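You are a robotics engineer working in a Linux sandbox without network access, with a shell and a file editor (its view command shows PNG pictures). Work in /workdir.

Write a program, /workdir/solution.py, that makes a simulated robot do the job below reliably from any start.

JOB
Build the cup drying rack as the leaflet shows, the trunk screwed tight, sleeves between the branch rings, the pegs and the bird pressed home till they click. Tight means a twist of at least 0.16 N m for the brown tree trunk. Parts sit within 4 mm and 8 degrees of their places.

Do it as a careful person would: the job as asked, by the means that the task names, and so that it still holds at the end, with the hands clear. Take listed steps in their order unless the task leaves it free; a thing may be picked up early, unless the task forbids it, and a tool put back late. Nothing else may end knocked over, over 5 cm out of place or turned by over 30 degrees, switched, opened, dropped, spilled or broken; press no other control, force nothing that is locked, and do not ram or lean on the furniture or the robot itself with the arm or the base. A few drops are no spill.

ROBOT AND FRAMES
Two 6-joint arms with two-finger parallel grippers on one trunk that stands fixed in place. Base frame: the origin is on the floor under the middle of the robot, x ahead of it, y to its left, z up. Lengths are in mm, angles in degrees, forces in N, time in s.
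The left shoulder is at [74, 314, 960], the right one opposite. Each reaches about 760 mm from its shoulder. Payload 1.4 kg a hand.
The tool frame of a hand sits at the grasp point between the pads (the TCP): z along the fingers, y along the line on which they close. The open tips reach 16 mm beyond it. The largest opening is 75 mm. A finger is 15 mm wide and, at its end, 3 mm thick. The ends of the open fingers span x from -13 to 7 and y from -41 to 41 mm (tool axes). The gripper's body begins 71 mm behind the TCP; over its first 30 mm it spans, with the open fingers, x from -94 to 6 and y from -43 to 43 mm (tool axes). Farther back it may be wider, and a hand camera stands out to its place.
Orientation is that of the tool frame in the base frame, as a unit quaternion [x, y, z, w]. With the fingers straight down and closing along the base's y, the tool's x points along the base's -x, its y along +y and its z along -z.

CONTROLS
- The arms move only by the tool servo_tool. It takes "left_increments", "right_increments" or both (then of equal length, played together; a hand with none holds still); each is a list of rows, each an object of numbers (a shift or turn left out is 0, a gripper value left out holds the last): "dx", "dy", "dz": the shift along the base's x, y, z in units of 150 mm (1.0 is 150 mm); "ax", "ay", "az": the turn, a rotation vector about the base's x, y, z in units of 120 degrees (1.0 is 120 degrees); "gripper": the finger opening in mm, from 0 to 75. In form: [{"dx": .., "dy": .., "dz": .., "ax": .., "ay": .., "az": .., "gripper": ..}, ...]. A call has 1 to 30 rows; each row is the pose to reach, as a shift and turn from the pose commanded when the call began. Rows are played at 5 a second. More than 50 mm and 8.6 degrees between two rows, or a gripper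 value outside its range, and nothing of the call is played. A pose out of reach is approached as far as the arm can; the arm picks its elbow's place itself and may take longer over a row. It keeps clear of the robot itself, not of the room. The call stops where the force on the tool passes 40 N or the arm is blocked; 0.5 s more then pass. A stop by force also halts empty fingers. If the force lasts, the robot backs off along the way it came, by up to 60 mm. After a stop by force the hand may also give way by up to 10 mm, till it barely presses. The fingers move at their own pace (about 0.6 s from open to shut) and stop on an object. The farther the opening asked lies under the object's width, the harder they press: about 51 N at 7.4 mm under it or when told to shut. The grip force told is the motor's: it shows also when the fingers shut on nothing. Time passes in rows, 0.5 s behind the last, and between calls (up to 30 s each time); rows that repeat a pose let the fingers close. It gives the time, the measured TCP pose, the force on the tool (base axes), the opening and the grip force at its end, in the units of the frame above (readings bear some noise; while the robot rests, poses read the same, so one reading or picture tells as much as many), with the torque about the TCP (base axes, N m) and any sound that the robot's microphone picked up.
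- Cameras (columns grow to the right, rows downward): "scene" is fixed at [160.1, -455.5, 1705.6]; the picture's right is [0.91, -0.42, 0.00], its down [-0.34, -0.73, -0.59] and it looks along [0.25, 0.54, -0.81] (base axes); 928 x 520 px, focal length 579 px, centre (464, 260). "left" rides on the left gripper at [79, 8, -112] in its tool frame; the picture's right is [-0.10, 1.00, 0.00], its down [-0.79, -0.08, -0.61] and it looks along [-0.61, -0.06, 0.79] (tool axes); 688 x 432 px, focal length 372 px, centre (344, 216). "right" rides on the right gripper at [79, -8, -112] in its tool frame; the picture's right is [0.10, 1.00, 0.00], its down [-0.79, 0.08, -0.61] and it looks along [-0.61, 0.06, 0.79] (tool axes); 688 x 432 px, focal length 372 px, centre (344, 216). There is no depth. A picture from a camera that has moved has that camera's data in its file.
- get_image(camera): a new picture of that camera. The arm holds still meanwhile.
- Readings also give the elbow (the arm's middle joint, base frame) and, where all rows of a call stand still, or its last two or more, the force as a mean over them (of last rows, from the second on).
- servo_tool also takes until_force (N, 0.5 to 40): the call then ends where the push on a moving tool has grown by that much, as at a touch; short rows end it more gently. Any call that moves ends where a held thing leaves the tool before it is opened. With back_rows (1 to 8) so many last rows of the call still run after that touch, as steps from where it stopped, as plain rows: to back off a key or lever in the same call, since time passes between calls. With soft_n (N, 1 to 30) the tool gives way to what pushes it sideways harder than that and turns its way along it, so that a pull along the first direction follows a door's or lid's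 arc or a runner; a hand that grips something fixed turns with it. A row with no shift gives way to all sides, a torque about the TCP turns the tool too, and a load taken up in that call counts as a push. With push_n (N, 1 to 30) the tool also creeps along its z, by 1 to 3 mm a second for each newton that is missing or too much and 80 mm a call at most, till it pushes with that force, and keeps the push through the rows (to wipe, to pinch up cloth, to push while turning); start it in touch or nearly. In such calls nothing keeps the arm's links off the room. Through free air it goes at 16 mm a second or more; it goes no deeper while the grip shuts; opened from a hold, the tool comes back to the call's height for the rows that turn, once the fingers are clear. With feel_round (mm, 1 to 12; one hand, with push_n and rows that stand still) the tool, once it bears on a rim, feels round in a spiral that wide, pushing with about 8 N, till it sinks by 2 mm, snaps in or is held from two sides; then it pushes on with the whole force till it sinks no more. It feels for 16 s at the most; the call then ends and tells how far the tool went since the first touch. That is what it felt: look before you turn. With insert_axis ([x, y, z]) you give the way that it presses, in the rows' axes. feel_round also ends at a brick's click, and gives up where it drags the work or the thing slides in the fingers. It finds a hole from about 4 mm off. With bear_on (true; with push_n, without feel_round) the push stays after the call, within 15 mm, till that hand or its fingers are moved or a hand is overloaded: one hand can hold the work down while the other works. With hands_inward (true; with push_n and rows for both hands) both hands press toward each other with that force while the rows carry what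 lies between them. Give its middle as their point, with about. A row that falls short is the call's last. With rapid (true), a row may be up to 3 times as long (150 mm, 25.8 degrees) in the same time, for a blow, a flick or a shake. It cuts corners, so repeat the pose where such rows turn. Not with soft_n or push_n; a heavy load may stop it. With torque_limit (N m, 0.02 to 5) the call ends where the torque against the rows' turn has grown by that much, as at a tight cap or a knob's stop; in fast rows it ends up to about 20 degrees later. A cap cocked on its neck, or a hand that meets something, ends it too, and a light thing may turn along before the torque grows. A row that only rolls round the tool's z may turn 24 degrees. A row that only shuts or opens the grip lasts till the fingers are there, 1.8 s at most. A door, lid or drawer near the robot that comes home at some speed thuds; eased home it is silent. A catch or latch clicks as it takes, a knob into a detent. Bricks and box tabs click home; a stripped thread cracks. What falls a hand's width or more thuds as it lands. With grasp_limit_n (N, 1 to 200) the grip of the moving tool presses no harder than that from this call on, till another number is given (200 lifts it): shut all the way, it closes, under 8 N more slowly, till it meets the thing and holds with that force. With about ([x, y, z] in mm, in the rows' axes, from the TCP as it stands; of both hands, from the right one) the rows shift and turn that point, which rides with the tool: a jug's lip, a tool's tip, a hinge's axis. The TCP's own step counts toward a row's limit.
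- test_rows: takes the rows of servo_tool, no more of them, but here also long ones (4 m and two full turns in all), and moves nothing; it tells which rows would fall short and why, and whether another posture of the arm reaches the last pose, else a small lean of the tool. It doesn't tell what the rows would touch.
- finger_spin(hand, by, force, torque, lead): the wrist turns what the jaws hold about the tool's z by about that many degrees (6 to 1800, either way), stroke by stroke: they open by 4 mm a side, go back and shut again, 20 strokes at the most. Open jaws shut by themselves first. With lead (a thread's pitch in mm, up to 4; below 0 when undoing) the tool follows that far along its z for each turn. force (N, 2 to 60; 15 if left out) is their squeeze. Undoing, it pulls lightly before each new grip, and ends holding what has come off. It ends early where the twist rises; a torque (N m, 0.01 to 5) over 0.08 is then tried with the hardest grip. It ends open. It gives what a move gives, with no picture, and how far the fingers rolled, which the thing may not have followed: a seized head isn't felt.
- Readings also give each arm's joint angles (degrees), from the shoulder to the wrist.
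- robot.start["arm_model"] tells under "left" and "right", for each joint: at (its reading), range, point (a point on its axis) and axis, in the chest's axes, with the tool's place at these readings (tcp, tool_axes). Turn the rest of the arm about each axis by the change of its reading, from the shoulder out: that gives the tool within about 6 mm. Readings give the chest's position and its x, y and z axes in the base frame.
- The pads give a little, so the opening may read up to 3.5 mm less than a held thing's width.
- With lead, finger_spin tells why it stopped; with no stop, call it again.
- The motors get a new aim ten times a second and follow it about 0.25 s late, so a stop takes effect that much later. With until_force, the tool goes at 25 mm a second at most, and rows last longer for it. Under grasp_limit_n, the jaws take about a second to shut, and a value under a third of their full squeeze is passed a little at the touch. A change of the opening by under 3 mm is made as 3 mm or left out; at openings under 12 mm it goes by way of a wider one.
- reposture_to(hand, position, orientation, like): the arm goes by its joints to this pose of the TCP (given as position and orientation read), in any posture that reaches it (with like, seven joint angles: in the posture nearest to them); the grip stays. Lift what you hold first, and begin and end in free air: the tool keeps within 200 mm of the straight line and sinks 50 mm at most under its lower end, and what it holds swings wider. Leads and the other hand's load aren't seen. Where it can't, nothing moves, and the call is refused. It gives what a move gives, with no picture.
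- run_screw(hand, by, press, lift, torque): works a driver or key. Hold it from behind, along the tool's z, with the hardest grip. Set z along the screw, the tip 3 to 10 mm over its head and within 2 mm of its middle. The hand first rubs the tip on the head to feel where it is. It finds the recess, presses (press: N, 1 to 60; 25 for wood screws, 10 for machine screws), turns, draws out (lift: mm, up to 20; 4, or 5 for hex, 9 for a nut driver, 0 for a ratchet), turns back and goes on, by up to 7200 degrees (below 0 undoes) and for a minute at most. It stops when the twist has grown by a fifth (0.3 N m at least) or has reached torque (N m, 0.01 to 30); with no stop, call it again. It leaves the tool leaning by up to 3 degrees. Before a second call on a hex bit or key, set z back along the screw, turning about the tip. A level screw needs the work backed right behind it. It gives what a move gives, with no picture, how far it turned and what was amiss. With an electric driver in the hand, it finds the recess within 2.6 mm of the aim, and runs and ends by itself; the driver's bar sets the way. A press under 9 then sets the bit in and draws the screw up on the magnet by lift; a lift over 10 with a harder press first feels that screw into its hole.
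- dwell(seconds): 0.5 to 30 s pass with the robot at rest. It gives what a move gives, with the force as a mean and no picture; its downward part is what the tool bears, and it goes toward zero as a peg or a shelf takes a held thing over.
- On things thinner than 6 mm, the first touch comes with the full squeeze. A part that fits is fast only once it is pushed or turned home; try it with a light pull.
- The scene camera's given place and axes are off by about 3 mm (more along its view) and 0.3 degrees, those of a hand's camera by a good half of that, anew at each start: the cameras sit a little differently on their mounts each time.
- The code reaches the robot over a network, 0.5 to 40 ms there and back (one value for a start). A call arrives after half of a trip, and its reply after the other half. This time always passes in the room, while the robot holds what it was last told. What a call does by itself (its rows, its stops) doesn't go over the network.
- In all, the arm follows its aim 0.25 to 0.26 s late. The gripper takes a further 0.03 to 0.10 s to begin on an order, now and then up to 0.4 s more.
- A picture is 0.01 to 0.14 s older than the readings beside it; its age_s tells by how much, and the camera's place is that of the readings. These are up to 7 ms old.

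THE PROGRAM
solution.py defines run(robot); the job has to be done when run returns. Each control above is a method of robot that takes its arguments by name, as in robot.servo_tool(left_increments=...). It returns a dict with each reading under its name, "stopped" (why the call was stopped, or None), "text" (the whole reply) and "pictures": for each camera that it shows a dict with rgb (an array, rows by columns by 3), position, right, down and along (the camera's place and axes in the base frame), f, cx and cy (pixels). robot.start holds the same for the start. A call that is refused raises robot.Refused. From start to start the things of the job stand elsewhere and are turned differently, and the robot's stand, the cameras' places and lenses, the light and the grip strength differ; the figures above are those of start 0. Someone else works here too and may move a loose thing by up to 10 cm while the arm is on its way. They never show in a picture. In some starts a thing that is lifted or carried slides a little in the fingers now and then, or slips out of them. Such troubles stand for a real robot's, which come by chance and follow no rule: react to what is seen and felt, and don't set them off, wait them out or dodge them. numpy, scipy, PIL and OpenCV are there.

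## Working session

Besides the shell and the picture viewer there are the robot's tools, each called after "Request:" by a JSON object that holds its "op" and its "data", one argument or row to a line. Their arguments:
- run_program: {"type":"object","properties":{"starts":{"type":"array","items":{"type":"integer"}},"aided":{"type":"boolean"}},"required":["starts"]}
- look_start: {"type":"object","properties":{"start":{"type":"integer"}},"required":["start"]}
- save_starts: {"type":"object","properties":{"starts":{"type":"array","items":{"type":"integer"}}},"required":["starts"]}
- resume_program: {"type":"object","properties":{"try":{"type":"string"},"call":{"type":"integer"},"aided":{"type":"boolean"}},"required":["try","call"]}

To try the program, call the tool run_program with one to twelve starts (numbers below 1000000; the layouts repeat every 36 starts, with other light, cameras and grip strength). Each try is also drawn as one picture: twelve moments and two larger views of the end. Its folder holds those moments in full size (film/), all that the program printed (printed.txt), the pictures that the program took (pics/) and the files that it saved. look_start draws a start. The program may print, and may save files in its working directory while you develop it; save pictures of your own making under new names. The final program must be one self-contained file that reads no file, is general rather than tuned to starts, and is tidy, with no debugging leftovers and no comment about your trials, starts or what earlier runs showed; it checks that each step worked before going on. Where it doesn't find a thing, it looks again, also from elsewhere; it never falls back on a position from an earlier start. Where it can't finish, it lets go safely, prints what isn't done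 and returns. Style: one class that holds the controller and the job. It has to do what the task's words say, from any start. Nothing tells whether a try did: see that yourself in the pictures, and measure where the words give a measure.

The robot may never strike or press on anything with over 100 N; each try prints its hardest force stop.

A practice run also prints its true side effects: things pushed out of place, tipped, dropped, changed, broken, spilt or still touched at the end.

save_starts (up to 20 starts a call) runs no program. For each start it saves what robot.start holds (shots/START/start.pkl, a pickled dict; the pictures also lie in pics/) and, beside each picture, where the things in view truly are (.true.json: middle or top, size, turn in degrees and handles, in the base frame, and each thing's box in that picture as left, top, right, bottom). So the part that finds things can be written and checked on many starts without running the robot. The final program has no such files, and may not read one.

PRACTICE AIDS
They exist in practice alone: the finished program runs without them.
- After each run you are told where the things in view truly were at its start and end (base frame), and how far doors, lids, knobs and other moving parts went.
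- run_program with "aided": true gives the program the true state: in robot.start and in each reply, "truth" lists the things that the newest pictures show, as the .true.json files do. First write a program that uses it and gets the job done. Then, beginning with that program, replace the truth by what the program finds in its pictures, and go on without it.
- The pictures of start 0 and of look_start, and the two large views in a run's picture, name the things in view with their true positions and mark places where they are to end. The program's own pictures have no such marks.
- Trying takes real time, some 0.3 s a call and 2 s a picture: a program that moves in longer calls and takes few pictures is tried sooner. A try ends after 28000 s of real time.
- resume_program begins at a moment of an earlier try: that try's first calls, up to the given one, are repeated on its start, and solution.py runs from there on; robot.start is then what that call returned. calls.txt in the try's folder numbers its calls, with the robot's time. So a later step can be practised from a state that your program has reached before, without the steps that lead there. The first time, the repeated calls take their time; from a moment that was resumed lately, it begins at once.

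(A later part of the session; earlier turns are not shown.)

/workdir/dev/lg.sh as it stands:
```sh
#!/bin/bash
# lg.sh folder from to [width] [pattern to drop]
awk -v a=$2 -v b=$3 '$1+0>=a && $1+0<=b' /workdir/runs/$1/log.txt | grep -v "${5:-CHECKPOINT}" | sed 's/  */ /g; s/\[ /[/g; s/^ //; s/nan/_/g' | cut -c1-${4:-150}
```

Request:
{"op": "run_program", "data": {
  "starts": [50,55,57,38,52,45,62,64,51,68,39,69],
  "aided": true
}}

```text
start 50: the program ran to its end; ended at 1441 s after 871 calls; force stops 0; side effects: none; picture: runs/041_start50/film.png
truly, at the start (base frame, mm): green rack base middle [459.0, 124.0, 763.0], turned 105.0 degrees; white plate hoop middle [406.0, 460.0, 784.0], turned -90.0 degrees; white plate hoop middle [406.0, 420.0, 784.0], turned -90.0 degrees; white plate hoop middle [406.0, 380.0, 784.0], turned -90.0 degrees; white plate hoop middle [406.0, 340.0, 784.0], turned -90.0 degrees; blue spoon holder middle [367.0, -96.0, 775.0], turned 89.0 degrees; large green branch ring middle [562.0, -115.0, 762.0], turned 89.0 degrees; brown trunk sleeve middle [412.0, -202.0, 759.0], turned 89.0 degrees; medium orange branch ring middle [460.0, -108.0, 762.0], turned 89.0 degrees; brown trunk sleeve middle [411.0, -257.0, 759.0], turned 89.0 degrees; small pink branch ring middle [477.0, -209.0, 762.0], turned -144.0 degrees; short yellow peg middle [526.0, 475.0, 780.0], turned 90.0 degrees; short yellow peg middle [526.0, 425.0, 780.0], turned 90.0 degrees; short yellow peg middle [526.0, 375.0, 780.0], turned 90.0 degrees; short yellow peg middle [526.0, 325.0, 780.0], turned 90.0 degrees; tall teal peg middle [576.0, 475.0, 803.0], turned 90.0 degrees
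truly, at the end (base frame, mm): green rack base middle [409.0, 121.0, 763.0], turned 56.0 degrees; white plate hoop middle [347.0, 28.0, 788.0], turned -124.0 degrees; white plate hoop middle [362.0, 50.0, 788.0], turned -124.0 degrees; white plate hoop middle [377.0, 72.0, 788.0], turned -124.0 degrees; white plate hoop middle [392.0, 95.0, 788.0], turned -124.0 degrees; blue spoon holder middle [457.0, 105.0, 779.0], turned 101.0 degrees; large green branch ring middle [387.0, 153.0, 858.0], turned 146.0 degrees; brown trunk sleeve middle [387.0, 152.0, 883.0], turned 125.0 degrees; medium orange branch ring middle [387.0, 153.0, 872.0], turned 146.0 degrees; brown trunk sleeve middle [387.0, 152.0, 903.0], turned 135.0 degrees; small pink branch ring middle [388.0, 152.0, 926.0], turned -123.0 degrees; short yellow peg middle [526.0, 475.0, 780.0], turned 90.0 degrees; short yellow peg middle [465.0, 168.0, 784.0], turned 61.0 degrees; tall teal peg middle [522.0, 180.0, 807.0], turned 61.0 degrees; brown tree trunk middle [387.0, 152.0, 852.0], turned 136.0 degrees; red bird middle [350.0, -201.0, 766.0], turned -91.0 degrees
GAVE UP 1 the right arm stopped short (out of reach)
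GAVE UP 15 a pose is out of the right arm's reach
GAVE UP 19 a pose is out of the right arm's reach
['the orange ring was put in, but not seen to sit right']
seated 20 calls 871 real 1658

start 55: the program ran to its end; ended at 1346 s after 813 calls; force stops 0; side effects: none; picture: runs/041_start55/film.png
truly, at the start (base frame, mm): green rack base middle [520.0, 53.0, 763.0], turned -2.0 degrees; white plate hoop middle [463.0, 434.0, 784.0], turned -97.0 degrees; white plate hoop middle [458.0, 395.0, 784.0], turned -97.0 degrees; white plate hoop middle [453.0, 355.0, 784.0], turned -97.0 degrees; white plate hoop middle [449.0, 315.0, 784.0], turned -97.0 degrees; blue spoon holder middle [425.0, -135.0, 775.0], turned 88.0 degrees; large green branch ring middle [619.0, -158.0, 762.0], turned 88.0 degrees; brown trunk sleeve middle [468.0, -242.0, 759.0], turned 88.0 degrees; medium orange branch ring middle [517.0, -149.0, 762.0], turned 88.0 degrees; brown trunk sleeve middle [466.0, -297.0, 759.0], turned 88.0 degrees; small pink branch ring middle [537.0, -270.0, 762.0], turned 88.0 degrees; short yellow peg middle [584.0, 435.0, 780.0], turned 83.0 degrees; short yellow peg middle [578.0, 385.0, 780.0], turned 83.0 degrees; short yellow peg middle [572.0, 336.0, 780.0], turned 83.0 degrees; short yellow peg middle [566.0, 286.0, 780.0], turned 83.0 degrees; tall teal peg middle [633.0, 429.0, 803.0], turned 83.0 degrees
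truly, at the end (base frame, mm): green rack base middle [444.0, 89.0, 763.0], turned 51.0 degrees; white plate hoop middle [373.0, 2.0, 788.0], turned -129.0 degrees; white plate hoop middle [390.0, 23.0, 788.0], turned -129.0 degrees; white plate hoop middle [407.0, 44.0, 788.0], turned -129.0 degrees; white plate hoop middle [424.0, 65.0, 788.0], turned -129.0 degrees; blue spoon holder middle [489.0, 69.0, 779.0], turned 103.0 degrees; large green branch ring middle [425.0, 123.0, 858.0], turned 141.0 degrees; brown trunk sleeve middle [425.0, 122.0, 869.0], turned 130.0 degrees; medium orange branch ring middle [425.0, 122.0, 892.0], turned 141.0 degrees; brown trunk sleeve middle [424.0, 122.0, 903.0], turned 139.0 degrees; small pink branch ring middle [424.0, 122.0, 926.0], turned 142.0 degrees; short yellow peg middle [472.0, 156.0, 784.0], turned 32.0 degrees; short yellow peg middle [503.0, 130.0, 784.0], turned 57.0 degrees; short yellow peg middle [534.0, 105.0, 784.0], turned 55.0 degrees; tall teal peg middle [499.0, 188.0, 807.0], turned 44.0 degrees; tall teal peg middle [530.0, 163.0, 807.0], turned 58.0 degrees
[]
seated 20 calls 813 real 1574

start 57: the program ran to its end; ended at 1485 s after 879 calls; force stops 0; side effects: none; picture: runs/041_start57/film.png
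truly, at the start (base frame, mm): green rack base middle [520.0, 39.0, 763.0], turned 11.0 degrees; white plate hoop middle [456.0, 410.0, 784.0], turned -90.0 degrees; white plate hoop middle [456.0, 370.0, 784.0], turned -90.0 degrees; white plate hoop middle [456.0, 330.0, 784.0], turned -90.0 degrees; white plate hoop middle [456.0, 290.0, 784.0], turned -90.0 degrees; blue spoon holder middle [399.0, -154.0, 775.0], turned 94.0 degrees; large green branch ring middle [609.0, -143.0, 762.0], turned -111.0 degrees; brown trunk sleeve middle [452.0, -256.0, 759.0], turned 94.0 degrees; medium orange branch ring middle [492.0, -158.0, 762.0], turned 94.0 degrees; brown trunk sleeve middle [456.0, -311.0, 759.0], turned 94.0 degrees; small pink branch ring middle [524.0, -277.0, 762.0], turned 94.0 degrees; short yellow peg middle [576.0, 425.0, 780.0], turned 90.0 degrees; short yellow peg middle [576.0, 375.0, 780.0], turned 90.0 degrees; short yellow peg middle [576.0, 325.0, 780.0], turned 90.0 degrees; short yellow peg middle [576.0, 275.0, 780.0], turned 90.0 degrees; tall teal peg middle [626.0, 425.0, 803.0], turned 90.0 degrees
truly, at the end (base frame, mm): green rack base middle [437.0, 66.0, 763.0], turned 49.0 degrees; white plate hoop middle [364.0, -18.0, 788.0], turned -131.0 degrees; white plate hoop middle [381.0, 2.0, 788.0], turned -132.0 degrees; white plate hoop middle [399.0, 23.0, 788.0], turned -132.0 degrees; white plate hoop middle [417.0, 43.0, 788.0], turned -132.0 degrees; blue spoon holder middle [482.0, 45.0, 779.0], turned 107.0 degrees; large green branch ring middle [420.0, 101.0, 858.0], turned -42.0 degrees; brown trunk sleeve middle [420.0, 100.0, 869.0], turned 138.0 degrees; medium orange branch ring middle [420.0, 100.0,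 892.0], turned 138.0 degrees; brown trunk sleeve middle [453.0, -310.0, 759.0], turned 96.0 degrees; small pink branch ring middle [420.0, 100.0, 906.0], turned 139.0 degrees; short yellow peg middle [529.0, 79.0, 784.0], turned 48.0 degrees; short yellow peg middle [499.0, 105.0, 784.0], turned 50.0 degrees; short yellow peg middle [469.0, 132.0, 784.0], turned 39.0 degrees; tall teal peg middle [497.0, 163.0, 807.0], turned 59.0 degrees; tall teal peg middle [557.0, 110.0, 807.0], turned 62.0 degrees
GAVE UP 5 no yellow peg was found
GAVE UP 17 a pose is out of the right arm's reach
['the pink ring was put in, but not seen to sit right']
seated 20 calls 879 real 1632

start 38: the program ran to its end; ended at 1360 s after 800 calls; force stops 0; side effects: none; picture: runs/041_start38/film.png
truly, at the start (base frame, mm): green rack base middle [440.0, -49.0, 763.0], turned -179.0 degrees; white plate hoop middle [406.0, 260.0, 784.0], turned -90.0 degrees; white plate hoop middle [406.0, 220.0, 784.0], turned -90.0 degrees; white plate hoop middle [406.0, 180.0, 784.0], turned -90.0 degrees; white plate hoop middle [406.0, 140.0, 784.0], turned -90.0 degrees; blue spoon holder middle [342.0, -283.0, 775.0], turned 89.0 degrees; large green branch ring middle [537.0, -301.0, 762.0], turned 89.0 degrees; brown trunk sleeve middle [374.0, -381.0, 759.0], turned -86.0 degrees; medium orange branch ring middle [435.0, -295.0, 762.0], turned 89.0 degrees; brown trunk sleeve middle [386.0, -444.0, 759.0], turned 89.0 degrees; small pink branch ring middle [462.0, -404.0, 762.0], turned -176.0 degrees; short yellow peg middle [526.0, 275.0, 780.0], turned 90.0 degrees; short yellow peg middle [526.0, 225.0, 780.0], turned 90.0 degrees; short yellow peg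 middle [526.0, 175.0, 780.0], turned 90.0 degrees; short yellow peg middle [526.0, 125.0, 780.0], turned 90.0 degrees; tall teal peg middle [576.0, 275.0, 803.0], turned 90.0 degrees
truly, at the end (base frame, mm): green rack base middle [368.0, -57.0, 763.0], turned 38.0 degrees; white plate hoop middle [343.0, -76.0, 788.0], turned -142.0 degrees; white plate hoop middle [279.0, -126.0, 788.0], turned -142.0 degrees; white plate hoop middle [301.0, -109.0, 788.0], turned -142.0 degrees; white plate hoop middle [322.0, -93.0, 788.0], turned -142.0 degrees; blue spoon holder middle [407.0, -87.0, 779.0], turned 120.0 degrees; large green branch ring middle [356.0, -20.0, 858.0], turned 128.0 degrees; brown trunk sleeve middle [356.0, -20.0, 869.0], turned -31.0 degrees; medium orange branch ring middle [357.0, -20.0, 892.0], turned 128.0 degrees; brown trunk sleeve middle [357.0, -20.0, 903.0], turned -158.0 degrees; small pink branch ring middle [357.0, -20.0, 926.0], turned -143.0 degrees; short yellow peg middle [435.0, -30.0, 784.0], turned 52.0 degrees; short yellow peg middle [386.0, 33.0, 784.0], turned 63.0 degrees; short yellow peg middle [411.0, 2.0, 784.0], turned 46.0 degrees; short yellow peg middle [460.0, -61.0, 784.0], turned 66.0 degrees; tall teal peg middle [493.0, -36.0, 807.0], turned 58.0 degrees
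[]
seated 20 calls 800 real 1540

start 52: the program ran to its end; ended at 1293 s after 744 calls; force stops 0; side effects: none; picture: runs/041_start52/film.png
truly, at the start (base frame, mm): green rack base middle [416.0, -79.0, 763.0], turned -146.0 degrees; white plate hoop middle [351.0, 257.0, 784.0], turned -90.0 degrees; white plate hoop middle [350.0, 217.0, 784.0], turned -90.0 degrees; white plate hoop middle [350.0, 177.0, 784.0], turned -90.0 degrees; white plate hoop middle [350.0, 137.0, 784.0], turned -90.0 degrees; blue spoon holder middle [319.0, -299.0, 775.0], turned 90.0 degrees; large green branch ring middle [528.0, -326.0, 762.0], turned 171.0 degrees; brown trunk sleeve middle [366.0, -405.0, 759.0], turned 90.0 degrees; medium orange branch ring middle [412.0, -310.0, 762.0], turned 90.0 degrees; brown trunk sleeve middle [366.0, -460.0, 759.0], turned 90.0 degrees; small pink branch ring middle [436.0, -430.0, 762.0], turned 90.0 degrees; short yellow peg middle [471.0, 272.0, 780.0], turned 90.0 degrees; short yellow peg middle [470.0, 222.0, 780.0], turned 90.0 degrees; short yellow peg middle [470.0, 172.0, 780.0], turned 90.0 degrees; short yellow peg middle [470.0, 122.0, 780.0], turned 90.0 degrees; tall teal peg middle [521.0, 272.0, 803.0], turned 90.0 degrees
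truly, at the end (base frame, mm): green rack base middle [345.0, -76.0, 763.0], turned 34.0 degrees; white plate hoop middle [320.0, -93.0, 788.0], turned -146.0 degrees; white plate hoop middle [297.0, -109.0, 788.0], turned -146.0 degrees; white plate hoop middle [275.0, -123.0, 788.0], turned -146.0 degrees; white plate hoop middle [253.0, -139.0, 788.0], turned -146.0 degrees; blue spoon holder middle [383.0, -108.0, 779.0], turned 121.0 degrees; large green branch ring middle [337.0, -38.0, 858.0], turned -147.0 degrees; medium orange branch ring middle [336.0, -39.0, 892.0], turned 124.0 degrees; small pink branch ring middle [337.0, -38.0, 926.0], turned 124.0 degrees; short yellow peg middle [437.0, -86.0, 784.0], turned 49.0 degrees; short yellow peg middle [415.0, -53.0, 784.0], turned 60.0 degrees; short yellow peg middle [392.0, -20.0, 784.0], turned 23.0 degrees; tall teal peg middle [472.0, -63.0, 807.0], turned 52.0 degrees; tall teal peg middle [449.0, -29.0, 807.0], turned 58.0 degrees; tall teal peg middle [427.0, 4.0, 807.0], turned 62.0 degrees; tall teal peg middle [405.0, 37.0, 807.0], turned 76.0 degrees
[]
seated 20 calls 744 real 1474

start 45: the program ran to its end; ended at 1231 s after 725 calls; force stops 0; side effects: none; picture: runs/041_start45/film.png
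truly, at the start (base frame, mm): green rack base middle [390.0, 125.0, 763.0], turned -92.0 degrees; white plate hoop middle [330.0, 457.0, 784.0], turned -91.0 degrees; white plate hoop middle [329.0, 417.0, 784.0], turned -91.0 degrees; white plate hoop middle [328.0, 377.0, 784.0], turned -91.0 degrees; white plate hoop middle [328.0, 337.0, 784.0], turned -91.0 degrees; blue spoon holder middle [300.0, -79.0, 775.0], turned 88.0 degrees; large green branch ring middle [494.0, -102.0, 762.0], turned 88.0 degrees; brown trunk sleeve middle [342.0, -185.0, 759.0], turned 88.0 degrees; medium orange branch ring middle [392.0, -92.0, 762.0], turned 88.0 degrees; brown trunk sleeve middle [340.0, -240.0, 759.0], turned 88.0 degrees; small pink branch ring middle [423.0, -218.0, 762.0], turned -31.0 degrees; short yellow peg middle [450.0, 470.0, 780.0], turned 89.0 degrees; short yellow peg middle [449.0, 420.0, 780.0], turned 89.0 degrees; short yellow peg middle [448.0, 370.0, 780.0], turned 89.0 degrees; short yellow peg middle [447.0, 320.0, 780.0], turned 89.0 degrees; tall teal peg middle [500.0, 469.0, 803.0], turned 89.0 degrees
truly, at the end (base frame, mm): green rack base middle [388.0, 124.0, 763.0], turned 51.0 degrees; white plate hoop middle [318.0, 37.0, 788.0], turned -129.0 degrees; white plate hoop middle [334.0, 59.0, 788.0], turned -129.0 degrees; white plate hoop middle [352.0, 80.0, 788.0], turned -129.0 degrees; white plate hoop middle [369.0, 100.0, 788.0], turned -130.0 degrees; blue spoon holder middle [433.0, 105.0, 779.0], turned 84.0 degrees; large green branch ring middle [369.0, 158.0, 858.0], turned 141.0 degrees; brown trunk sleeve middle [369.0, 158.0, 869.0], turned 124.0 degrees; medium orange branch ring middle [369.0, 158.0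, 892.0], turned 140.0 degrees; brown trunk sleeve middle [369.0, 158.0, 903.0], turned 161.0 degrees; small pink branch ring middle [369.0, 158.0, 926.0], turned 50.0 degrees; short yellow peg middle [450.0, 470.0, 780.0], turned 89.0 degrees; short yellow peg middle [448.0, 166.0, 784.0], turned 56.0 degrees; short yellow peg middle [386.0, 217.0, 784.0], turned 68.0 degrees; tall teal peg middle [505.0, 173.0, 807.0], turned 60.0 degrees; tall teal peg middle [474.0, 199.0, 807.0], turned 59.0 degrees
GAVE UP 1 the right arm stopped short (out of reach)
[]
seated 20 calls 725 real 1448

start 62: the program ran to its end; ended at 1298 s after 793 calls; force stops 0; side effects: none; picture: runs/041_start62/film.png
truly, at the start (base frame, mm): green rack base middle [365.0, 25.0, 763.0], turned 81.0 degrees; white plate hoop middle [291.0, 359.0, 784.0], turned -91.0 degrees; white plate hoop middle [291.0, 319.0, 784.0], turned -91.0 degrees; white plate hoop middle [290.0, 279.0, 784.0], turned -91.0 degrees; white plate hoop middle [290.0, 239.0, 784.0], turned -91.0 degrees; blue spoon holder middle [259.0, -181.0, 775.0], turned 90.0 degrees; large green branch ring middle [454.0, -198.0, 762.0], turned 90.0 degrees; brown trunk sleeve middle [305.0, -287.0, 759.0], turned 90.0 degrees; medium orange branch ring middle [352.0, -192.0, 762.0], turned 90.0 degrees; brown trunk sleeve middle [321.0, -350.0, 759.0], turned -85.0 degrees; small pink branch ring middle [375.0, -312.0, 762.0], turned 90.0 degrees; short yellow peg middle [411.0, 373.0, 780.0], turned 89.0 degrees; short yellow peg middle [411.0, 323.0, 780.0], turned 89.0 degrees; short yellow peg middle [410.0, 273.0, 780.0], turned 89.0 degrees; short yellow peg middle [410.0, 223.0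, 780.0], turned 89.0 degrees; tall teal peg middle [461.0, 372.0, 803.0], turned 89.0 degrees
truly, at the end (base frame, mm): green rack base middle [386.0, 32.0, 763.0], turned 48.0 degrees; white plate hoop middle [311.0, -52.0, 788.0], turned -132.0 degrees; white plate hoop middle [365.0, 9.0, 788.0], turned -132.0 degrees; white plate hoop middle [347.0, -11.0, 788.0], turned -132.0 degrees; white plate hoop middle [329.0, -31.0, 788.0], turned -132.0 degrees; blue spoon holder middle [430.0, 10.0, 779.0], turned 92.0 degrees; large green branch ring middle [368.0, 67.0, 858.0], turned 138.0 degrees; brown trunk sleeve middle [368.0, 66.0, 869.0], turned 107.0 degrees; medium orange branch ring middle [368.0, 66.0, 892.0], turned 138.0 degrees; brown trunk sleeve middle [368.0, 66.0, 903.0], turned -96.0 degrees; small pink branch ring middle [369.0, 66.0, 926.0], turned 137.0 degrees; short yellow peg middle [418.0, 97.0, 784.0], turned 32.0 degrees; short yellow peg middle [447.0, 71.0, 784.0], turned 52.0 degrees; short yellow peg middle [477.0, 44.0, 784.0], turned 63.0 degrees; short yellow peg middle [388.0, 124.0, 784.0], turned 68.0 degrees; tall teal peg middle [505.0, 75.0, 807.0], turned 50.0 degrees
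[]
seated 20 calls 793 real 1553

start 64: the program ran to its end; ended at 1276 s after 742 calls; force stops 0; side effects: none; picture: runs/041_start64/film.png
truly, at the start (base frame, mm): green rack base middle [403.0, 115.0, 763.0], turned -75.0 degrees; white plate hoop middle [405.0, 473.0, 784.0], turned -93.0 degrees; white plate hoop middle [402.0, 433.0, 784.0], turned -93.0 degrees; white plate hoop middle [400.0, 394.0, 784.0], turned -93.0 degrees; white plate hoop middle [398.0, 354.0, 784.0], turned -93.0 degrees; blue spoon holder middle [366.0, -95.0, 775.0], turned 90.0 degrees; large green branch ring middle [561.0, -110.0, 762.0], turned 90.0 degrees; brown trunk sleeve middle [413.0, -200.0, 759.0], turned 90.0 degrees; medium orange branch ring middle [459.0, -105.0, 762.0], turned 90.0 degrees; brown trunk sleeve middle [413.0, -255.0, 759.0], turned 90.0 degrees; small pink branch ring middle [473.0, -206.0, 762.0], turned -151.0 degrees; short yellow peg middle [525.0, 482.0, 780.0], turned 87.0 degrees; short yellow peg middle [523.0, 432.0, 780.0], turned 87.0 degrees; short yellow peg middle [520.0, 382.0, 780.0], turned 87.0 degrees; short yellow peg middle [517.0, 332.0, 780.0], turned 87.0 degrees; tall teal peg middle [575.0, 479.0, 803.0], turned 87.0 degrees
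truly, at the end (base frame, mm): green rack base middle [392.0, 122.0, 763.0], turned 53.0 degrees; white plate hoop middle [324.0, 33.0, 788.0], turned -127.0 degrees; white plate hoop middle [340.0, 55.0, 788.0], turned -127.0 degrees; white plate hoop middle [356.0, 76.0, 788.0], turned -127.0 degrees; white plate hoop middle [373.0, 97.0, 788.0], turned -128.0 degrees; blue spoon holder middle [437.0, 104.0, 779.0], turned 92.0 degrees; large green branch ring middle [372.0, 155.0, 858.0], turned 142.0 degrees; brown trunk sleeve middle [372.0, 156.0, 869.0], turned 128.0 degrees; medium orange branch ring middle [372.0, 155.0, 892.0], turned 143.0 degrees; brown trunk sleeve middle [372.0, 155.0, 903.0], turned 149.0 degrees; small pink branch ring middle [372.0, 155.0, 926.0], turned -127.0 degrees; short yellow peg middle [450.0, 166.0, 784.0], turned 69.0 degrees; short yellow peg middle [482.0, 142.0, 784.0], turned 57.0 degrees; short yellow peg middle [418.0, 190.0, 784.0], turned 33.0 degrees; tall teal peg middle [412.0, 248.0, 807.0], turned 52.0 degrees; tall teal peg middle [507.0, 175.0, 807.0], turned 55.0 degrees
[]
seated 20 calls 742 real 1442

start 51: the program ran to its end; ended at 1321 s after 775 calls; force stops 0; side effects: none; picture: runs/041_start51/film.png
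truly, at the start (base frame, mm): green rack base middle [417.0, 123.0, 763.0], turned 84.0 degrees; white plate hoop middle [389.0, 466.0, 784.0], turned -90.0 degrees; white plate hoop middle [389.0, 426.0, 784.0], turned -90.0 degrees; white plate hoop middle [388.0, 386.0, 784.0], turned -90.0 degrees; white plate hoop middle [388.0, 346.0, 784.0], turned -90.0 degrees; blue spoon holder middle [366.0, -95.0, 775.0], turned 90.0 degrees; large green branch ring middle [561.0, -110.0, 762.0], turned 90.0 degrees; brown trunk sleeve middle [413.0, -200.0, 759.0], turned 90.0 degrees; medium orange branch ring middle [459.0, -105.0, 762.0], turned 90.0 degrees; brown trunk sleeve middle [413.0, -255.0, 759.0], turned 90.0 degrees; small pink branch ring middle [483.0, -225.0, 762.0], turned 90.0 degrees; short yellow peg middle [509.0, 480.0, 780.0], turned 90.0 degrees; short yellow peg middle [509.0, 430.0, 780.0], turned 90.0 degrees; short yellow peg middle [508.0, 380.0, 780.0], turned 90.0 degrees; short yellow peg middle [508.0, 330.0, 780.0], turned 90.0 degrees; tall teal peg middle [559.0, 480.0, 803.0], turned 90.0 degrees
truly, at the end (base frame, mm): green rack base middle [388.0, 127.0, 763.0], turned 59.0 degrees; white plate hoop middle [330.0, 32.0, 788.0], turned -121.0 degrees; white plate hoop middle [344.0, 55.0, 788.0], turned -121.0 degrees; white plate hoop middle [358.0, 78.0, 788.0], turned -121.0 degrees; white plate hoop middle [372.0, 101.0, 788.0], turned -121.0 degrees; blue spoon holder middle [435.0, 114.0, 779.0], turned 100.0 degrees; large green branch ring middle [365.0, 159.0, 858.0], turned 149.0 degrees; brown trunk sleeve middle [364.0, 158.0, 869.0], turned 133.0 degrees; medium orange branch ring middle [364.0, 157.0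, 892.0], turned 148.0 degrees; brown trunk sleeve middle [364.0, 157.0, 903.0], turned 152.0 degrees; small pink branch ring middle [364.0, 158.0, 926.0], turned 149.0 degrees; short yellow peg middle [373.0, 218.0, 785.0], turned 57.0 degrees; short yellow peg middle [475.0, 156.0, 784.0], turned 61.0 degrees; short yellow peg middle [441.0, 177.0, 784.0], turned 72.0 degrees; tall teal peg middle [394.0, 254.0, 807.0], turned 64.0 degrees; tall teal peg middle [429.0, 233.0, 807.0], turned 51.0 degrees
[]
seated 20 calls 775 real 1576

start 68: the program ran to its end; ended at 193 s after 87 calls; force stops 0; side effects: none; picture: runs/041_start68/film.png
truly, at the start (base frame, mm): green rack base middle [475.0, 98.0, 763.0], turned 168.0 degrees; white plate hoop middle [406.0, 460.0, 784.0], turned -90.0 degrees; white plate hoop middle [406.0, 420.0, 784.0], turned -90.0 degrees; white plate hoop middle [406.0, 380.0, 784.0], turned -90.0 degrees; white plate hoop middle [406.0, 340.0, 784.0], turned -90.0 degrees; blue spoon holder middle [345.0, -78.0, 775.0], turned 90.0 degrees; large green branch ring middle [540.0, -93.0, 762.0], turned 90.0 degrees; brown trunk sleeve middle [410.0, -201.0, 759.0], turned -92.0 degrees; medium orange branch ring middle [438.0, -88.0, 762.0], turned 90.0 degrees; brown trunk sleeve middle [392.0, -238.0, 759.0], turned 90.0 degrees; small pink branch ring middle [470.0, -190.0, 762.0], turned 57.0 degrees; short yellow peg middle [526.0, 475.0, 780.0], turned 90.0 degrees; short yellow peg middle [526.0, 425.0, 780.0], turned 90.0 degrees; short yellow peg middle [526.0, 375.0, 780.0], turned 90.0 degrees; short yellow peg middle [526.0, 325.0, 780.0], turned 90.0 degrees; tall teal peg middle [576.0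, 475.0, 803.0], turned 90.0 degrees
truly, at the end (base frame, mm): green rack base middle [382.0, 128.0, 763.0], turned 62.0 degrees; white plate hoop middle [406.0, 460.0, 784.0], turned -90.0 degrees; white plate hoop middle [406.0, 420.0, 784.0], turned -90.0 degrees; white plate hoop middle [406.0, 380.0, 784.0], turned -90.0 degrees; white plate hoop middle [406.0, 340.0, 784.0], turned -90.0 degrees; blue spoon holder middle [345.0, -78.0, 775.0], turned 90.0 degrees; large green branch ring middle [540.0, -93.0, 762.0], turned 90.0 degrees; brown trunk sleeve middle [410.0, -201.0, 759.0], turned -92.0 degrees; brown trunk sleeve middle [392.0, -238.0, 759.0], turned 90.0 degrees; small pink branch ring middle [470.0, -190.0, 762.0], turned 57.0 degrees; short yellow peg middle [526.0, 475.0, 780.0], turned 90.0 degrees; short yellow peg middle [526.0, 425.0, 780.0], turned 90.0 degrees; short yellow peg middle [526.0, 375.0, 780.0], turned 90.0 degrees; short yellow peg middle [526.0, 325.0, 780.0], turned 90.0 degrees; tall teal peg middle [576.0, 475.0, 803.0], turned 90.0 degrees; tall teal peg middle [576.0, 425.0, 803.0], turned 90.0 degrees
GAVE UP 0 a pose is out of the right arm's reach
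[]
seated 0 calls 87 real 288

start 39: the program ran to its end; ended at 1400 s after 822 calls; force stops 0; side effects: none; picture: runs/041_start39/film.png
truly, at the start (base frame, mm): green rack base middle [520.0, 72.0, 763.0], turned -149.0 degrees; white plate hoop middle [456.0, 410.0, 784.0], turned -90.0 degrees; white plate hoop middle [456.0, 370.0, 784.0], turned -90.0 degrees; white plate hoop middle [456.0, 330.0, 784.0], turned -90.0 degrees; white plate hoop middle [456.0, 290.0, 784.0], turned -90.0 degrees; blue spoon holder middle [407.0, -132.0, 775.0], turned 89.0 degrees; large green branch ring middle [602.0, -152.0, 762.0], turned 89.0 degrees; brown trunk sleeve middle [452.0, -239.0, 759.0], turned 89.0 degrees; medium orange branch ring middle [500.0, -145.0, 762.0], turned 89.0 degrees; brown trunk sleeve middle [460.0, -312.0, 759.0], turned -88.0 degrees; small pink branch ring middle [521.0, -265.0, 762.0], turned 89.0 degrees; short yellow peg middle [576.0, 425.0, 780.0], turned 90.0 degrees; short yellow peg middle [576.0, 375.0, 780.0], turned 90.0 degrees; short yellow peg middle [576.0, 325.0, 780.0], turned 90.0 degrees; short yellow peg middle [576.0, 275.0, 780.0], turned 90.0 degrees; tall teal peg middle [626.0, 425.0, 803.0], turned 90.0 degrees
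truly, at the end (base frame, mm): green rack base middle [425.0, 83.0, 763.0], turned 54.0 degrees; white plate hoop middle [359.0, -7.0, 788.0], turned -126.0 degrees; white plate hoop middle [375.0, 15.0, 788.0], turned -126.0 degrees; white plate hoop middle [389.0, 34.0, 788.0], turned -126.0 degrees; white plate hoop middle [407.0, 58.0, 788.0], turned -127.0 degrees; blue spoon holder middle [471.0, 66.0, 779.0], turned 103.0 degrees; large green branch ring middle [404.0, 116.0, 858.0], turned 143.0 degrees; brown trunk sleeve middle [405.0, 116.0, 883.0], turned 128.0 degrees; medium orange branch ring middle [405.0, 116.0, 872.0], turned 144.0 degrees; brown trunk sleeve middle [405.0, 116.0, 903.0], turned -123.0 degrees; small pink branch ring middle [405.0, 116.0, 926.0], turned 145.0 degrees; short yellow peg middle [450.0, 151.0, 784.0], turned 24.0 degrees; short yellow peg middle [515.0, 104.0, 784.0], turned 59.0 degrees; short yellow peg middle [482.0, 128.0, 784.0], turned 70.0 degrees; tall teal peg middle [443.0, 209.0, 807.0], turned 56.0 degrees; tall teal peg middle [507.0, 161.0, 807.0], turned 62.0 degrees
GAVE UP 15 a pose is out of the right arm's reach
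['the orange ring was put in, but not seen to sit right']
seated 20 calls 822 real 1583

start 69: the program ran to its end; ended at 2217 s after 1314 calls; force stops 1, the hardest at 40 N; side effects: none; picture: runs/041_start69/film.png
truly, at the start (base frame, mm): green rack base middle [317.0, -76.0, 763.0], turned -74.0 degrees; white plate hoop middle [306.0, 260.0, 784.0], turned -90.0 degrees; white plate hoop middle [306.0, 220.0, 784.0], turned -90.0 degrees; white plate hoop middle [306.0, 180.0, 784.0], turned -90.0 degrees; white plate hoop middle [306.0, 140.0, 784.0], turned -90.0 degrees; blue spoon holder middle [271.0, -303.0, 775.0], turned 93.0 degrees; large green branch ring middle [467.0, -308.0, 762.0], turned 93.0 degrees; brown trunk sleeve middle [324.0, -406.0, 759.0], turned 93.0 degrees; medium orange branch ring middle [365.0, -309.0, 762.0], turned 93.0 degrees; brown trunk sleeve middle [326.0, -461.0, 759.0], turned 93.0 degrees; small pink branch ring middle [395.0, -427.0, 762.0], turned 93.0 degrees; short yellow peg middle [426.0, 275.0, 780.0], turned 90.0 degrees; short yellow peg middle [426.0, 225.0, 780.0], turned 90.0 degrees; short yellow peg middle [426.0, 175.0, 780.0], turned 90.0 degrees; short yellow peg middle [426.0, 125.0, 780.0], turned 90.0 degrees; tall teal peg middle [476.0, 275.0, 803.0], turned 90.0 degrees
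truly, at the end (base frame, mm): green rack base middle [350.0, -83.0, 763.0], turned 34.0 degrees; white plate hoop middle [300.0, 260.0, 796.0], turned -91.0 degrees; white plate hoop middle [306.0, 221.0, 784.0], turned -90.0 degrees; white plate hoop middle [306.0, 181.0, 784.0], turned -90.0 degrees; white plate hoop middle [307.0, 141.0, 784.0], turned -90.0 degrees; blue spoon holder middle [388.0, -115.0, 779.0], turned 91.0 degrees; large green branch ring middle [341.0, -45.0, 858.0], turned 124.0 degrees; brown trunk sleeve middle [342.0, -45.0, 869.0], turned 159.0 degrees; medium orange branch ring middle [342.0, -46.0, 892.0], turned 124.0 degrees; small pink branch ring middle [341.0, -45.0, 926.0], turned 124.0 degrees; short yellow peg middle [442.0, -93.0, 785.0], turned 49.0 degrees; short yellow peg middle [419.0, -60.0, 785.0], turned 62.0 degrees; short yellow peg middle [398.0, -27.0, 787.0], turned 29.0 degrees; short yellow peg middle [442.0, 117.0, 791.0], turned 81.0 degrees; tall teal peg middle [539.0, 264.0, 760.0], turned -78.0 degrees; tall teal peg middle [539.0, 229.0, 760.0], turned 93.0 degrees
GAVE UP 4 row 4 steps farther than a row can; nothing moved
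GAVE UP 4 row 3 steps farther than a row can; nothing moved
GAVE UP 5 row 3 steps farther than a row can; nothing moved
GAVE UP 6 row 3 steps farther than a row can; nothing moved
GAVE UP 7 row 3 steps farther than a row can; nothing moved
GAVE UP 8 row 3 steps farther than a row can; nothing moved
GAVE UP 9 row 3 steps farther than a row can; nothing moved
GAVE UP 10 row 3 steps farther than a row can; nothing moved
GAVE UP 11 row 3 steps farther than a row can; nothing moved
GAVE UP 12 row 3 steps farther than a row can; nothing moved
[]
seated 20 calls 1314 real 2405
```

```bash
cd /workdir; for s in 50 55 57 38 52 45 62 64 51 68 39 69; do echo "== $s"; grep -E "TROUBLE|GAVE|SCORE|CRASH|MISS|NEWS" runs/041_start$s/log.txt | grep -v "heard: snap$" | cut -c1-150 | awk '{k=$2$3$4$5$6; if(k==p){c++}else{if(c)print "     x"c+1; c=0; print}; p=k}' | head -22; done
```

```text
== 50
 168 NEWS right hand out of reach, approached as far as the arm can: row 11 (row 11: the arm would meet the other arm; short by 23.0 mm and 6.0 degree
 168 TROUBLE the right arm stopped short (out of reach)
 169 NEWS right hand out of reach, approached as far as the arm can: row 2 (row 2: the arm would meet the other arm; short by 7.0 mm and 0.0 degrees)
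 169 TROUBLE the right arm stopped short (out of reach)
 171 NEWS right hand out of reach, approached as far as the arm can: row 1 (row 1: the arm would meet the other arm; short by 5.0 mm and 1.0 degrees)
 171 TROUBLE the right arm stopped short (out of reach)
 174 NEWS right hand out of reach, approached as far as the arm can: row 2 (row 2: the arm would meet the other arm; short by 10.0 mm and 1.0 degrees)
 174 TROUBLE the right arm stopped short (out of reach)
 175 NEWS right hand out of reach, approached as far as the arm can: row 1 (row 1: the arm would meet the other arm; short by 3.0 mm and 0.0 degrees)
 175 TROUBLE the right arm stopped short (out of reach)
 175 GAVE UP 1
 468   MISS hoop 0 True
 581   MISS sleeve 0 True
 607   MISS sleeve 1 True
 608 TROUBLE a pose is out of the right arm's reach
     x5
 624 GAVE UP 15
 656   MISS orange ring 0 True
 667   MISS orange ring 1 True
 731   MISS sleeve 0 True
 753 TROUBLE the sleeve came to stand elsewhere
 788   MISS sleeve 0 True
== 55
 319   MISS teal peg 0 True
     x2
 436   MISS hoop 0 True
 700   MISS sleeve 0 True
 813 SCORE 16 ok [] g0 o0 p1
== 57
 187 NEWS right hand out of reach, approached as far as the arm can: row 1 (row 1: the arm can't take that pose from this posture; short by 0.0 mm and
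 192 TROUBLE the right arm stopped short (out of reach)
 338 TROUBLE there is no clear way for the left arm
 344 TROUBLE no yellow peg was found
     x2
 351 GAVE UP 5
 451   MISS teal peg 0 True
 633 NEWS heard: thud stopped in row 6 (right hand): the held thing left the tool; the commanded pose is now the measured one
 633 TROUBLE the right arm stopped short (stopped in row 6 (right hand): the held thing left the tool; the commanded pose is now the measured one)
 695   MISS sleeve 0 True
 755 TROUBLE a pose is out of the right arm's reach
     x5
 772 GAVE UP 17
 879 SCORE 16 BAD ['sleeve [-287, -295, -110] y0 t0', 'pink [1, -1, -20] y0 t0'] g-1 o-1 p0
== 38
 359   MISS teal peg 0 True
     x2
 490   MISS hoop 0 True
 511   MISS hoop 1 True
 800 SCORE 16 ok [] g0 o0 p-1
== 52
 425 NEWS left hand out of reach, approached as far as the arm can: row 12 (row 12: the arm would meet the other arm; short by 8.0 mm and 1.0 degrees)
 425 TROUBLE the left arm stopped short (out of reach)
 426 NEWS left hand out of reach, approached as far as the arm can: row 2 (row 2: the arm would meet the other arm; short by 4.0 mm and 1.0 degrees)
 426 TROUBLE the left arm stopped short (out of reach)
 429 NEWS left hand out of reach, approached as far as the arm can: row 1 (row 1: the arm would meet the other arm; short by 6.0 mm and 2.0 degrees)
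 429 TROUBLE the left arm stopped short (out of reach)
 430 NEWS left hand out of reach, approached as far as the arm can: row 3 (row 3: the arm would meet the other arm; short by 5.0 mm and 1.0 degrees)
 430 TROUBLE the left arm stopped short (out of reach)
 432 NEWS the right upper arm leant on something, up to 13 N
 456   MISS hoop 0 True
 744 SCORE 16 ok [] g-1 o0 p0
== 45
 177 NEWS right hand out of reach, approached as far as the arm can: row 10 (row 10: the arm would meet the other arm; short by 22.0 mm and 5.0 degree
 177 TROUBLE the right arm stopped short (out of reach)
 178 NEWS right hand out of reach, approached as far as the arm can: row 2 (row 2: the arm would meet the other arm; short by 6.0 mm and 1.0 degrees)
 178 TROUBLE the right arm stopped short (out of reach)
 179 NEWS right hand out of reach, approached as far as the arm can: row 2 (row 2: the arm would meet the other arm; short by 9.0 mm and 1.0 degrees)
 179 TROUBLE the right arm stopped short (out of reach)
 180 NEWS right hand out of reach, approached as far as the arm can: row 2 (row 2: the arm would meet the other arm; short by 5.0 mm and 1.0 degrees)
 180 TROUBLE the right arm stopped short (out of reach)
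 181 NEWS right hand out of reach, approached as far as the arm can: row 2 (row 2: the arm would meet the other arm; short by 9.0 mm and 1.0 degrees)
 181 TROUBLE the right arm stopped short (out of reach)
 181 GAVE UP 1
 420   MISS hoop 0 True
 559   MISS sleeve 0 True
     x2
 725 SCORE 16 BAD ['yellow [238, 110, -4] y0 t0'] g0 o-1 p-1
== 62
 194   MISS yellow peg 0 True
 441   MISS hoop 0 True
 456   MISS hoop 1 True
 609   MISS sleeve 0 True
 619   MISS sleeve 1 True
 755   MISS bird 0 True
 768 TROUBLE the bird did not click
 769 NEWS stopped in row 1 (right hand): the arm was blocked; the commanded pose is now the measured one
 769 TROUBLE the right arm stopped short (stopped in row 1 (right hand): the arm was blocked; the commanded pose is now the measured one)
 793 SCORE 16 ok [] g0 o0 p-1
== 64
 337   MISS teal peg 0 True
 459   MISS hoop 0 True
     x2
 613 TROUBLE the orange ring was not where it had been
 742 SCORE 16 ok [] g-1 o0 p0
== 51
 307   MISS teal peg 0 True
     x2
 362   MISS teal peg 1 True
 435   MISS teal peg 0 True
 473   MISS hoop 0 True
 775 SCORE 16 ok [] g0 o-1 p0
== 68
  59 TROUBLE a pose is out of the right arm's reach
     x5
  80 GAVE UP 0
  87 SCORE 17 BAD ['hoop [335, 135, -4] y28 t0', 'hoop [300, 116, -4] y28 t0', 'hoop [265, 97, -4] y28 t0', 'hoop [229, 78, -4] y28 t0', 'holder [-213
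== 39
  87   MISS trunk 0 True
 449   MISS hoop 0 True
 611 TROUBLE a pose is out of the right arm's reach
     x5
 629 GAVE UP 15
 718 TROUBLE the sleeve came to stand elsewhere
 822 SCORE 16 BAD ['hoop [-3, 0, 0] y0 t6', 'sleeve [1, 0, 14] y0 t0', 'orange [1, 0, -20] y0 t0'] g-1 o0 p1
== 69
 248 TROUBLE there is no clear way for the left arm
 296   MISS yellow peg 0 True
 331   MISS yellow peg 1 True
 360 NEWS stopped in row 4 (left hand): the force on the tool passed its limit at 40 N (the readings are from after the stop); the commanded pose is n
 361   MISS yellow peg 2 True
 380 TROUBLE row 3 steps farther than a row can; nothing moved
 433   MISS yellow peg 0 True
 470   MISS yellow peg 1 False
 504   MISS yellow peg 2 True
 528 TROUBLE row 4 steps farther than a row can; nothing moved
 551 TROUBLE row 3 steps farther than a row can; nothing moved
 560 TROUBLE row 4 steps farther than a row can; nothing moved
 560 GAVE UP 4
 580 TROUBLE row 3 steps farther than a row can; nothing moved
     x5
 616 GAVE UP 4
 635 TROUBLE row 3 steps farther than a row can; nothing moved
     x5
 671 GAVE UP 5
 691 TROUBLE row 3 steps farther than a row can; nothing moved
     x5
 727 GAVE UP 6
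```

```bash
cd /workdir; dev/lg.sh 041_start50 156 176 170; echo; dev/lg.sh 041_start52 418 434 150; echo; dev/lg.sh 041_start68 38 66 150; echo;  dev/lg.sh 041_start39 598 616 150
```

```text
157 trunk 0.90 [13.3 35.7 0.4] yaw 58.0 base 1.00/61 by [0.4 0.3 -0.1 -0. -0. -0.1]
160 twist 0.00 w 10.6 idle 0.09 [4.8, 3.7, 3.1]
161 twist 0.30 w 10.6 idle 0.09 [-5.0, -9.7, -0.2]
162 twist 0.30 w 9.9 idle 0.09 [-3.3, -11.5, 0.2]
168 NEWS right hand out of reach, approached as far as the arm can: row 11 (row 11: the arm would meet the other arm; short by 23.0 mm and 6.0 degrees)
168 STOP lead [-31.1 -19.3 15.7 23.6 -15. -30.2] [2.6, 11.7, 3.2]
168 TROUBLE the right arm stopped short (out of reach)
169 NEWS right hand out of reach, approached as far as the arm can: row 2 (row 2: the arm would meet the other arm; short by 7.0 mm and 0.0 degrees)
169 STOP lead [-0. 0.2 -0.4 0.5 0.1 0.5] [2.8, 10.9, 2.7]
169 TROUBLE the right arm stopped short (out of reach)
171 NEWS right hand out of reach, approached as far as the arm can: row 1 (row 1: the arm would meet the other arm; short by 5.0 mm and 1.0 degrees)
171 STOP lead [0. 8.7 -23.6 16.6 0.1 0.4] [2.8, 6.4, 0.5]
171 TROUBLE the right arm stopped short (out of reach)
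174 NEWS right hand out of reach, approached as far as the arm can: row 2 (row 2: the arm would meet the other arm; short by 10.0 mm and 1.0 degrees)
174 STOP lead [-0.1 7.2 -19.1 13.6 0.6 0.2] [1.8, 6.0, -0.3]
174 TROUBLE the right arm stopped short (out of reach)
175 NEWS right hand out of reach, approached as far as the arm can: row 1 (row 1: the arm would meet the other arm; short by 3.0 mm and 0.0 degrees)
175 STOP lead [-0. 0. 0. -0. 0. -0.] [1.2, 2.2, -0.6]
175 TROUBLE the right arm stopped short (out of reach)
175 GAVE UP 1
175 plan yellow peg [519. 382. 749.] worth 18.5 margin 11.4
175 take yellow peg [519. 382. 749.] tilt 25 z 47 [10. 40. 95. 20. 0. 0.]

419 at [-31.4 -1.2 -13.8] lean 0.1 held 0.94/88 by [-0.4 -1.8 -1.1 -1. 0.3 0. ] sw -0.1 base 0.96/161 by [0.5 0.5 -1.2 0.2 -0.1 -0. ]
419 IN hoop attempt 0 bias [-1.2 0.4 -13.8] True
424 CHECK hoop 0.86/195 [0.2 0.3 0.2] lean 2.3 yaw -0.1 click False base 0.99/180 by [0.4 -0.9 1.4 -0.2 -0. 0.3]
424 plan hoop [353. 213. 749.] worth 15.9 margin 4.1
424 take hoop [353. 213. 749.] tilt 10 z 64 [-16. 19. 122. 29. -2. -13.]
425 NEWS left hand out of reach, approached as far as the arm can: row 12 (row 12: the arm would meet the other arm; short by 8.0 mm and 1.0 degrees)
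425 STOP lead [39.8 -24.9 45.8 -2.4 2.2 -6.4] [-0.4, 1.3, -3.7]
425 TROUBLE the left arm stopped short (out of reach)
426 NEWS left hand out of reach, approached as far as the arm can: row 2 (row 2: the arm would meet the other arm; short by 4.0 mm and 1.0 degrees)
426 STOP lead [0. 0. 0.2 0.1 0.5 0. ] [-0.9, 4.1, -5.7]
426 TROUBLE the left arm stopped short (out of reach)
429 NEWS left hand out of reach, approached as far as the arm can: row 1 (row 1: the arm would meet the other arm; short by 6.0 mm and 2.0 degrees)
429 STOP lead [0. 5.5 -10.6 7.2 0.1 0. ] [0.8, -1.3, -1.4]
429 TROUBLE the left arm stopped short (out of reach)
430 NEWS left hand out of reach, approached as far as the arm can: row 3 (row 3: the arm would meet the other arm; short by 5.0 mm and 1.0 degrees)
430 STOP lead [0. 0. 0.1 0.1 0.4 0. ] [1.8, -3.5, -0.4]
430 TROUBLE the left arm stopped short (out of reach)
432 NEWS the right upper arm leant on something, up to 13 N
433 search base 1.00 144 [339.75 -84.34 765.61 -0.05 0.07 31.84]
433 gap 15.978301741697464
433 base off [-0.75 -5.66 0. ] 4.4387288798043585
433 plan hoop [353. 213. 749.] worth 15.9 margin 4.1
433 take hoop [353. 213. 749.] tilt 10 z 64 [-16. 19. 122. 29. -2. -13.]

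44 hauled, off by [-0.9 0. 3.4 0. 1.1 4. ]
48 search base 1.00 393 [391.2 139.63 764.82 0.49 0.01 63.39]
48 base off [0.8 -3.63 0. ] -5.1760055787731005
48 plan trunk [577. -219. 749.] worth 15.4 margin -0.7
48 detour margin -0.7 [371. 99. 63.]
48 take trunk [577. -219. 749.] tilt 30 z 112 [9. 42. 76. 31. -1. -1.]
49 route 2 gap 9 tried 71
51 seen 0.97/223 [0.5 -4.4 0.5 -0.4 -0.1 -0. ]
54 grip 10.5 off [-4.8 0.5 -3.1 -0. -1.1 0. ] moved [0.8 -0.7 1. ]
57 lifted held 0.99/130 by [-0.6 -3.5 -1.8 -1.5 -0. 0.6] sw -0.6
57 enter margin 10.9 [56. 50. 54. 45. -2. -0.]
59 at [-14.8 40.8 41.9] lean 7.9 held 0.82/108 w0.98 SLID by [13.7 3.5 -2.4 2. -8. 0.1] sw -0.2 base 1.00/180 by [0.6 -1.3 2.5 0. -0.3 -0.3]
59 TROUBLE a pose is out of the right arm's reach
63 search base 1.00 228 [393.23 135.68 765.98 -0.04 -0.02 63.08]
63 gap 7.2535955141478325
63 base off [-1.23 0.32 0. ] -4.870354593863652
63 enter margin -5.2 [56. 71. 11. 75. 1. 4.]
65 at [-23.1 40.9 44.3] lean 1.4 held 0.99/133 by [1.1 2.2 -0.5 1.2 -0.6 -0.4] sw -0.2 base 1.00/220 by [2.6 2.4 2.2 -0.2 -0.2 0.1]
65 TROUBLE a pose is out of the right arm's reach

601 CHECK green ring 0.89/356 [-0.1 0.3 1.4] lean 0.3 yaw -1.1 click False base 1.00/18 tru 0.97/127 by [1.2 -0.7 0.3 0.1 -0.2 0.5]
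601 plan sleeve [455. -227. 749.] worth 17.2 margin 6.4
601 take sleeve [455. -227. 749.] tilt 30 z 22 [11. 29. 123. -2. 0. 0.]
601 route 4 gap 9 tried 71
603 seen 0.79/88 [-2.7 -0.4 -0.4 0.2 -0.5 -0. ]
606 grip 20.5 off [2. -0.1 1. 0.1 0.3 0. ] moved [0.2 0. 0.1]
609 lifted held 0.90/64 by [1.9 0.8 -2.1 -0.2 1. -0. ] sw -0.1
609 enter margin 5.9 [52. 42. 54. 52. 1. 1.]
611 at [16.3 37.2 195.7] lean 8.4 held 0.69/48 w0.87 SLID by [3.2 0.7 -0.4 1.3 -7.7 0.4] sw 0.3 base 1.00/15 tru 0.99/89 gre 0.85/123 by [-1.1 -0.3 2.
611 TROUBLE a pose is out of the right arm's reach
616 search base 1.00 100 [417.12 96.89 765.41 -0.06 0.08 55.29]
616 enter margin -5.6 [52. 64. 11. 82. 1. 2.]
616 TROUBLE a pose is out of the right arm's reach
```

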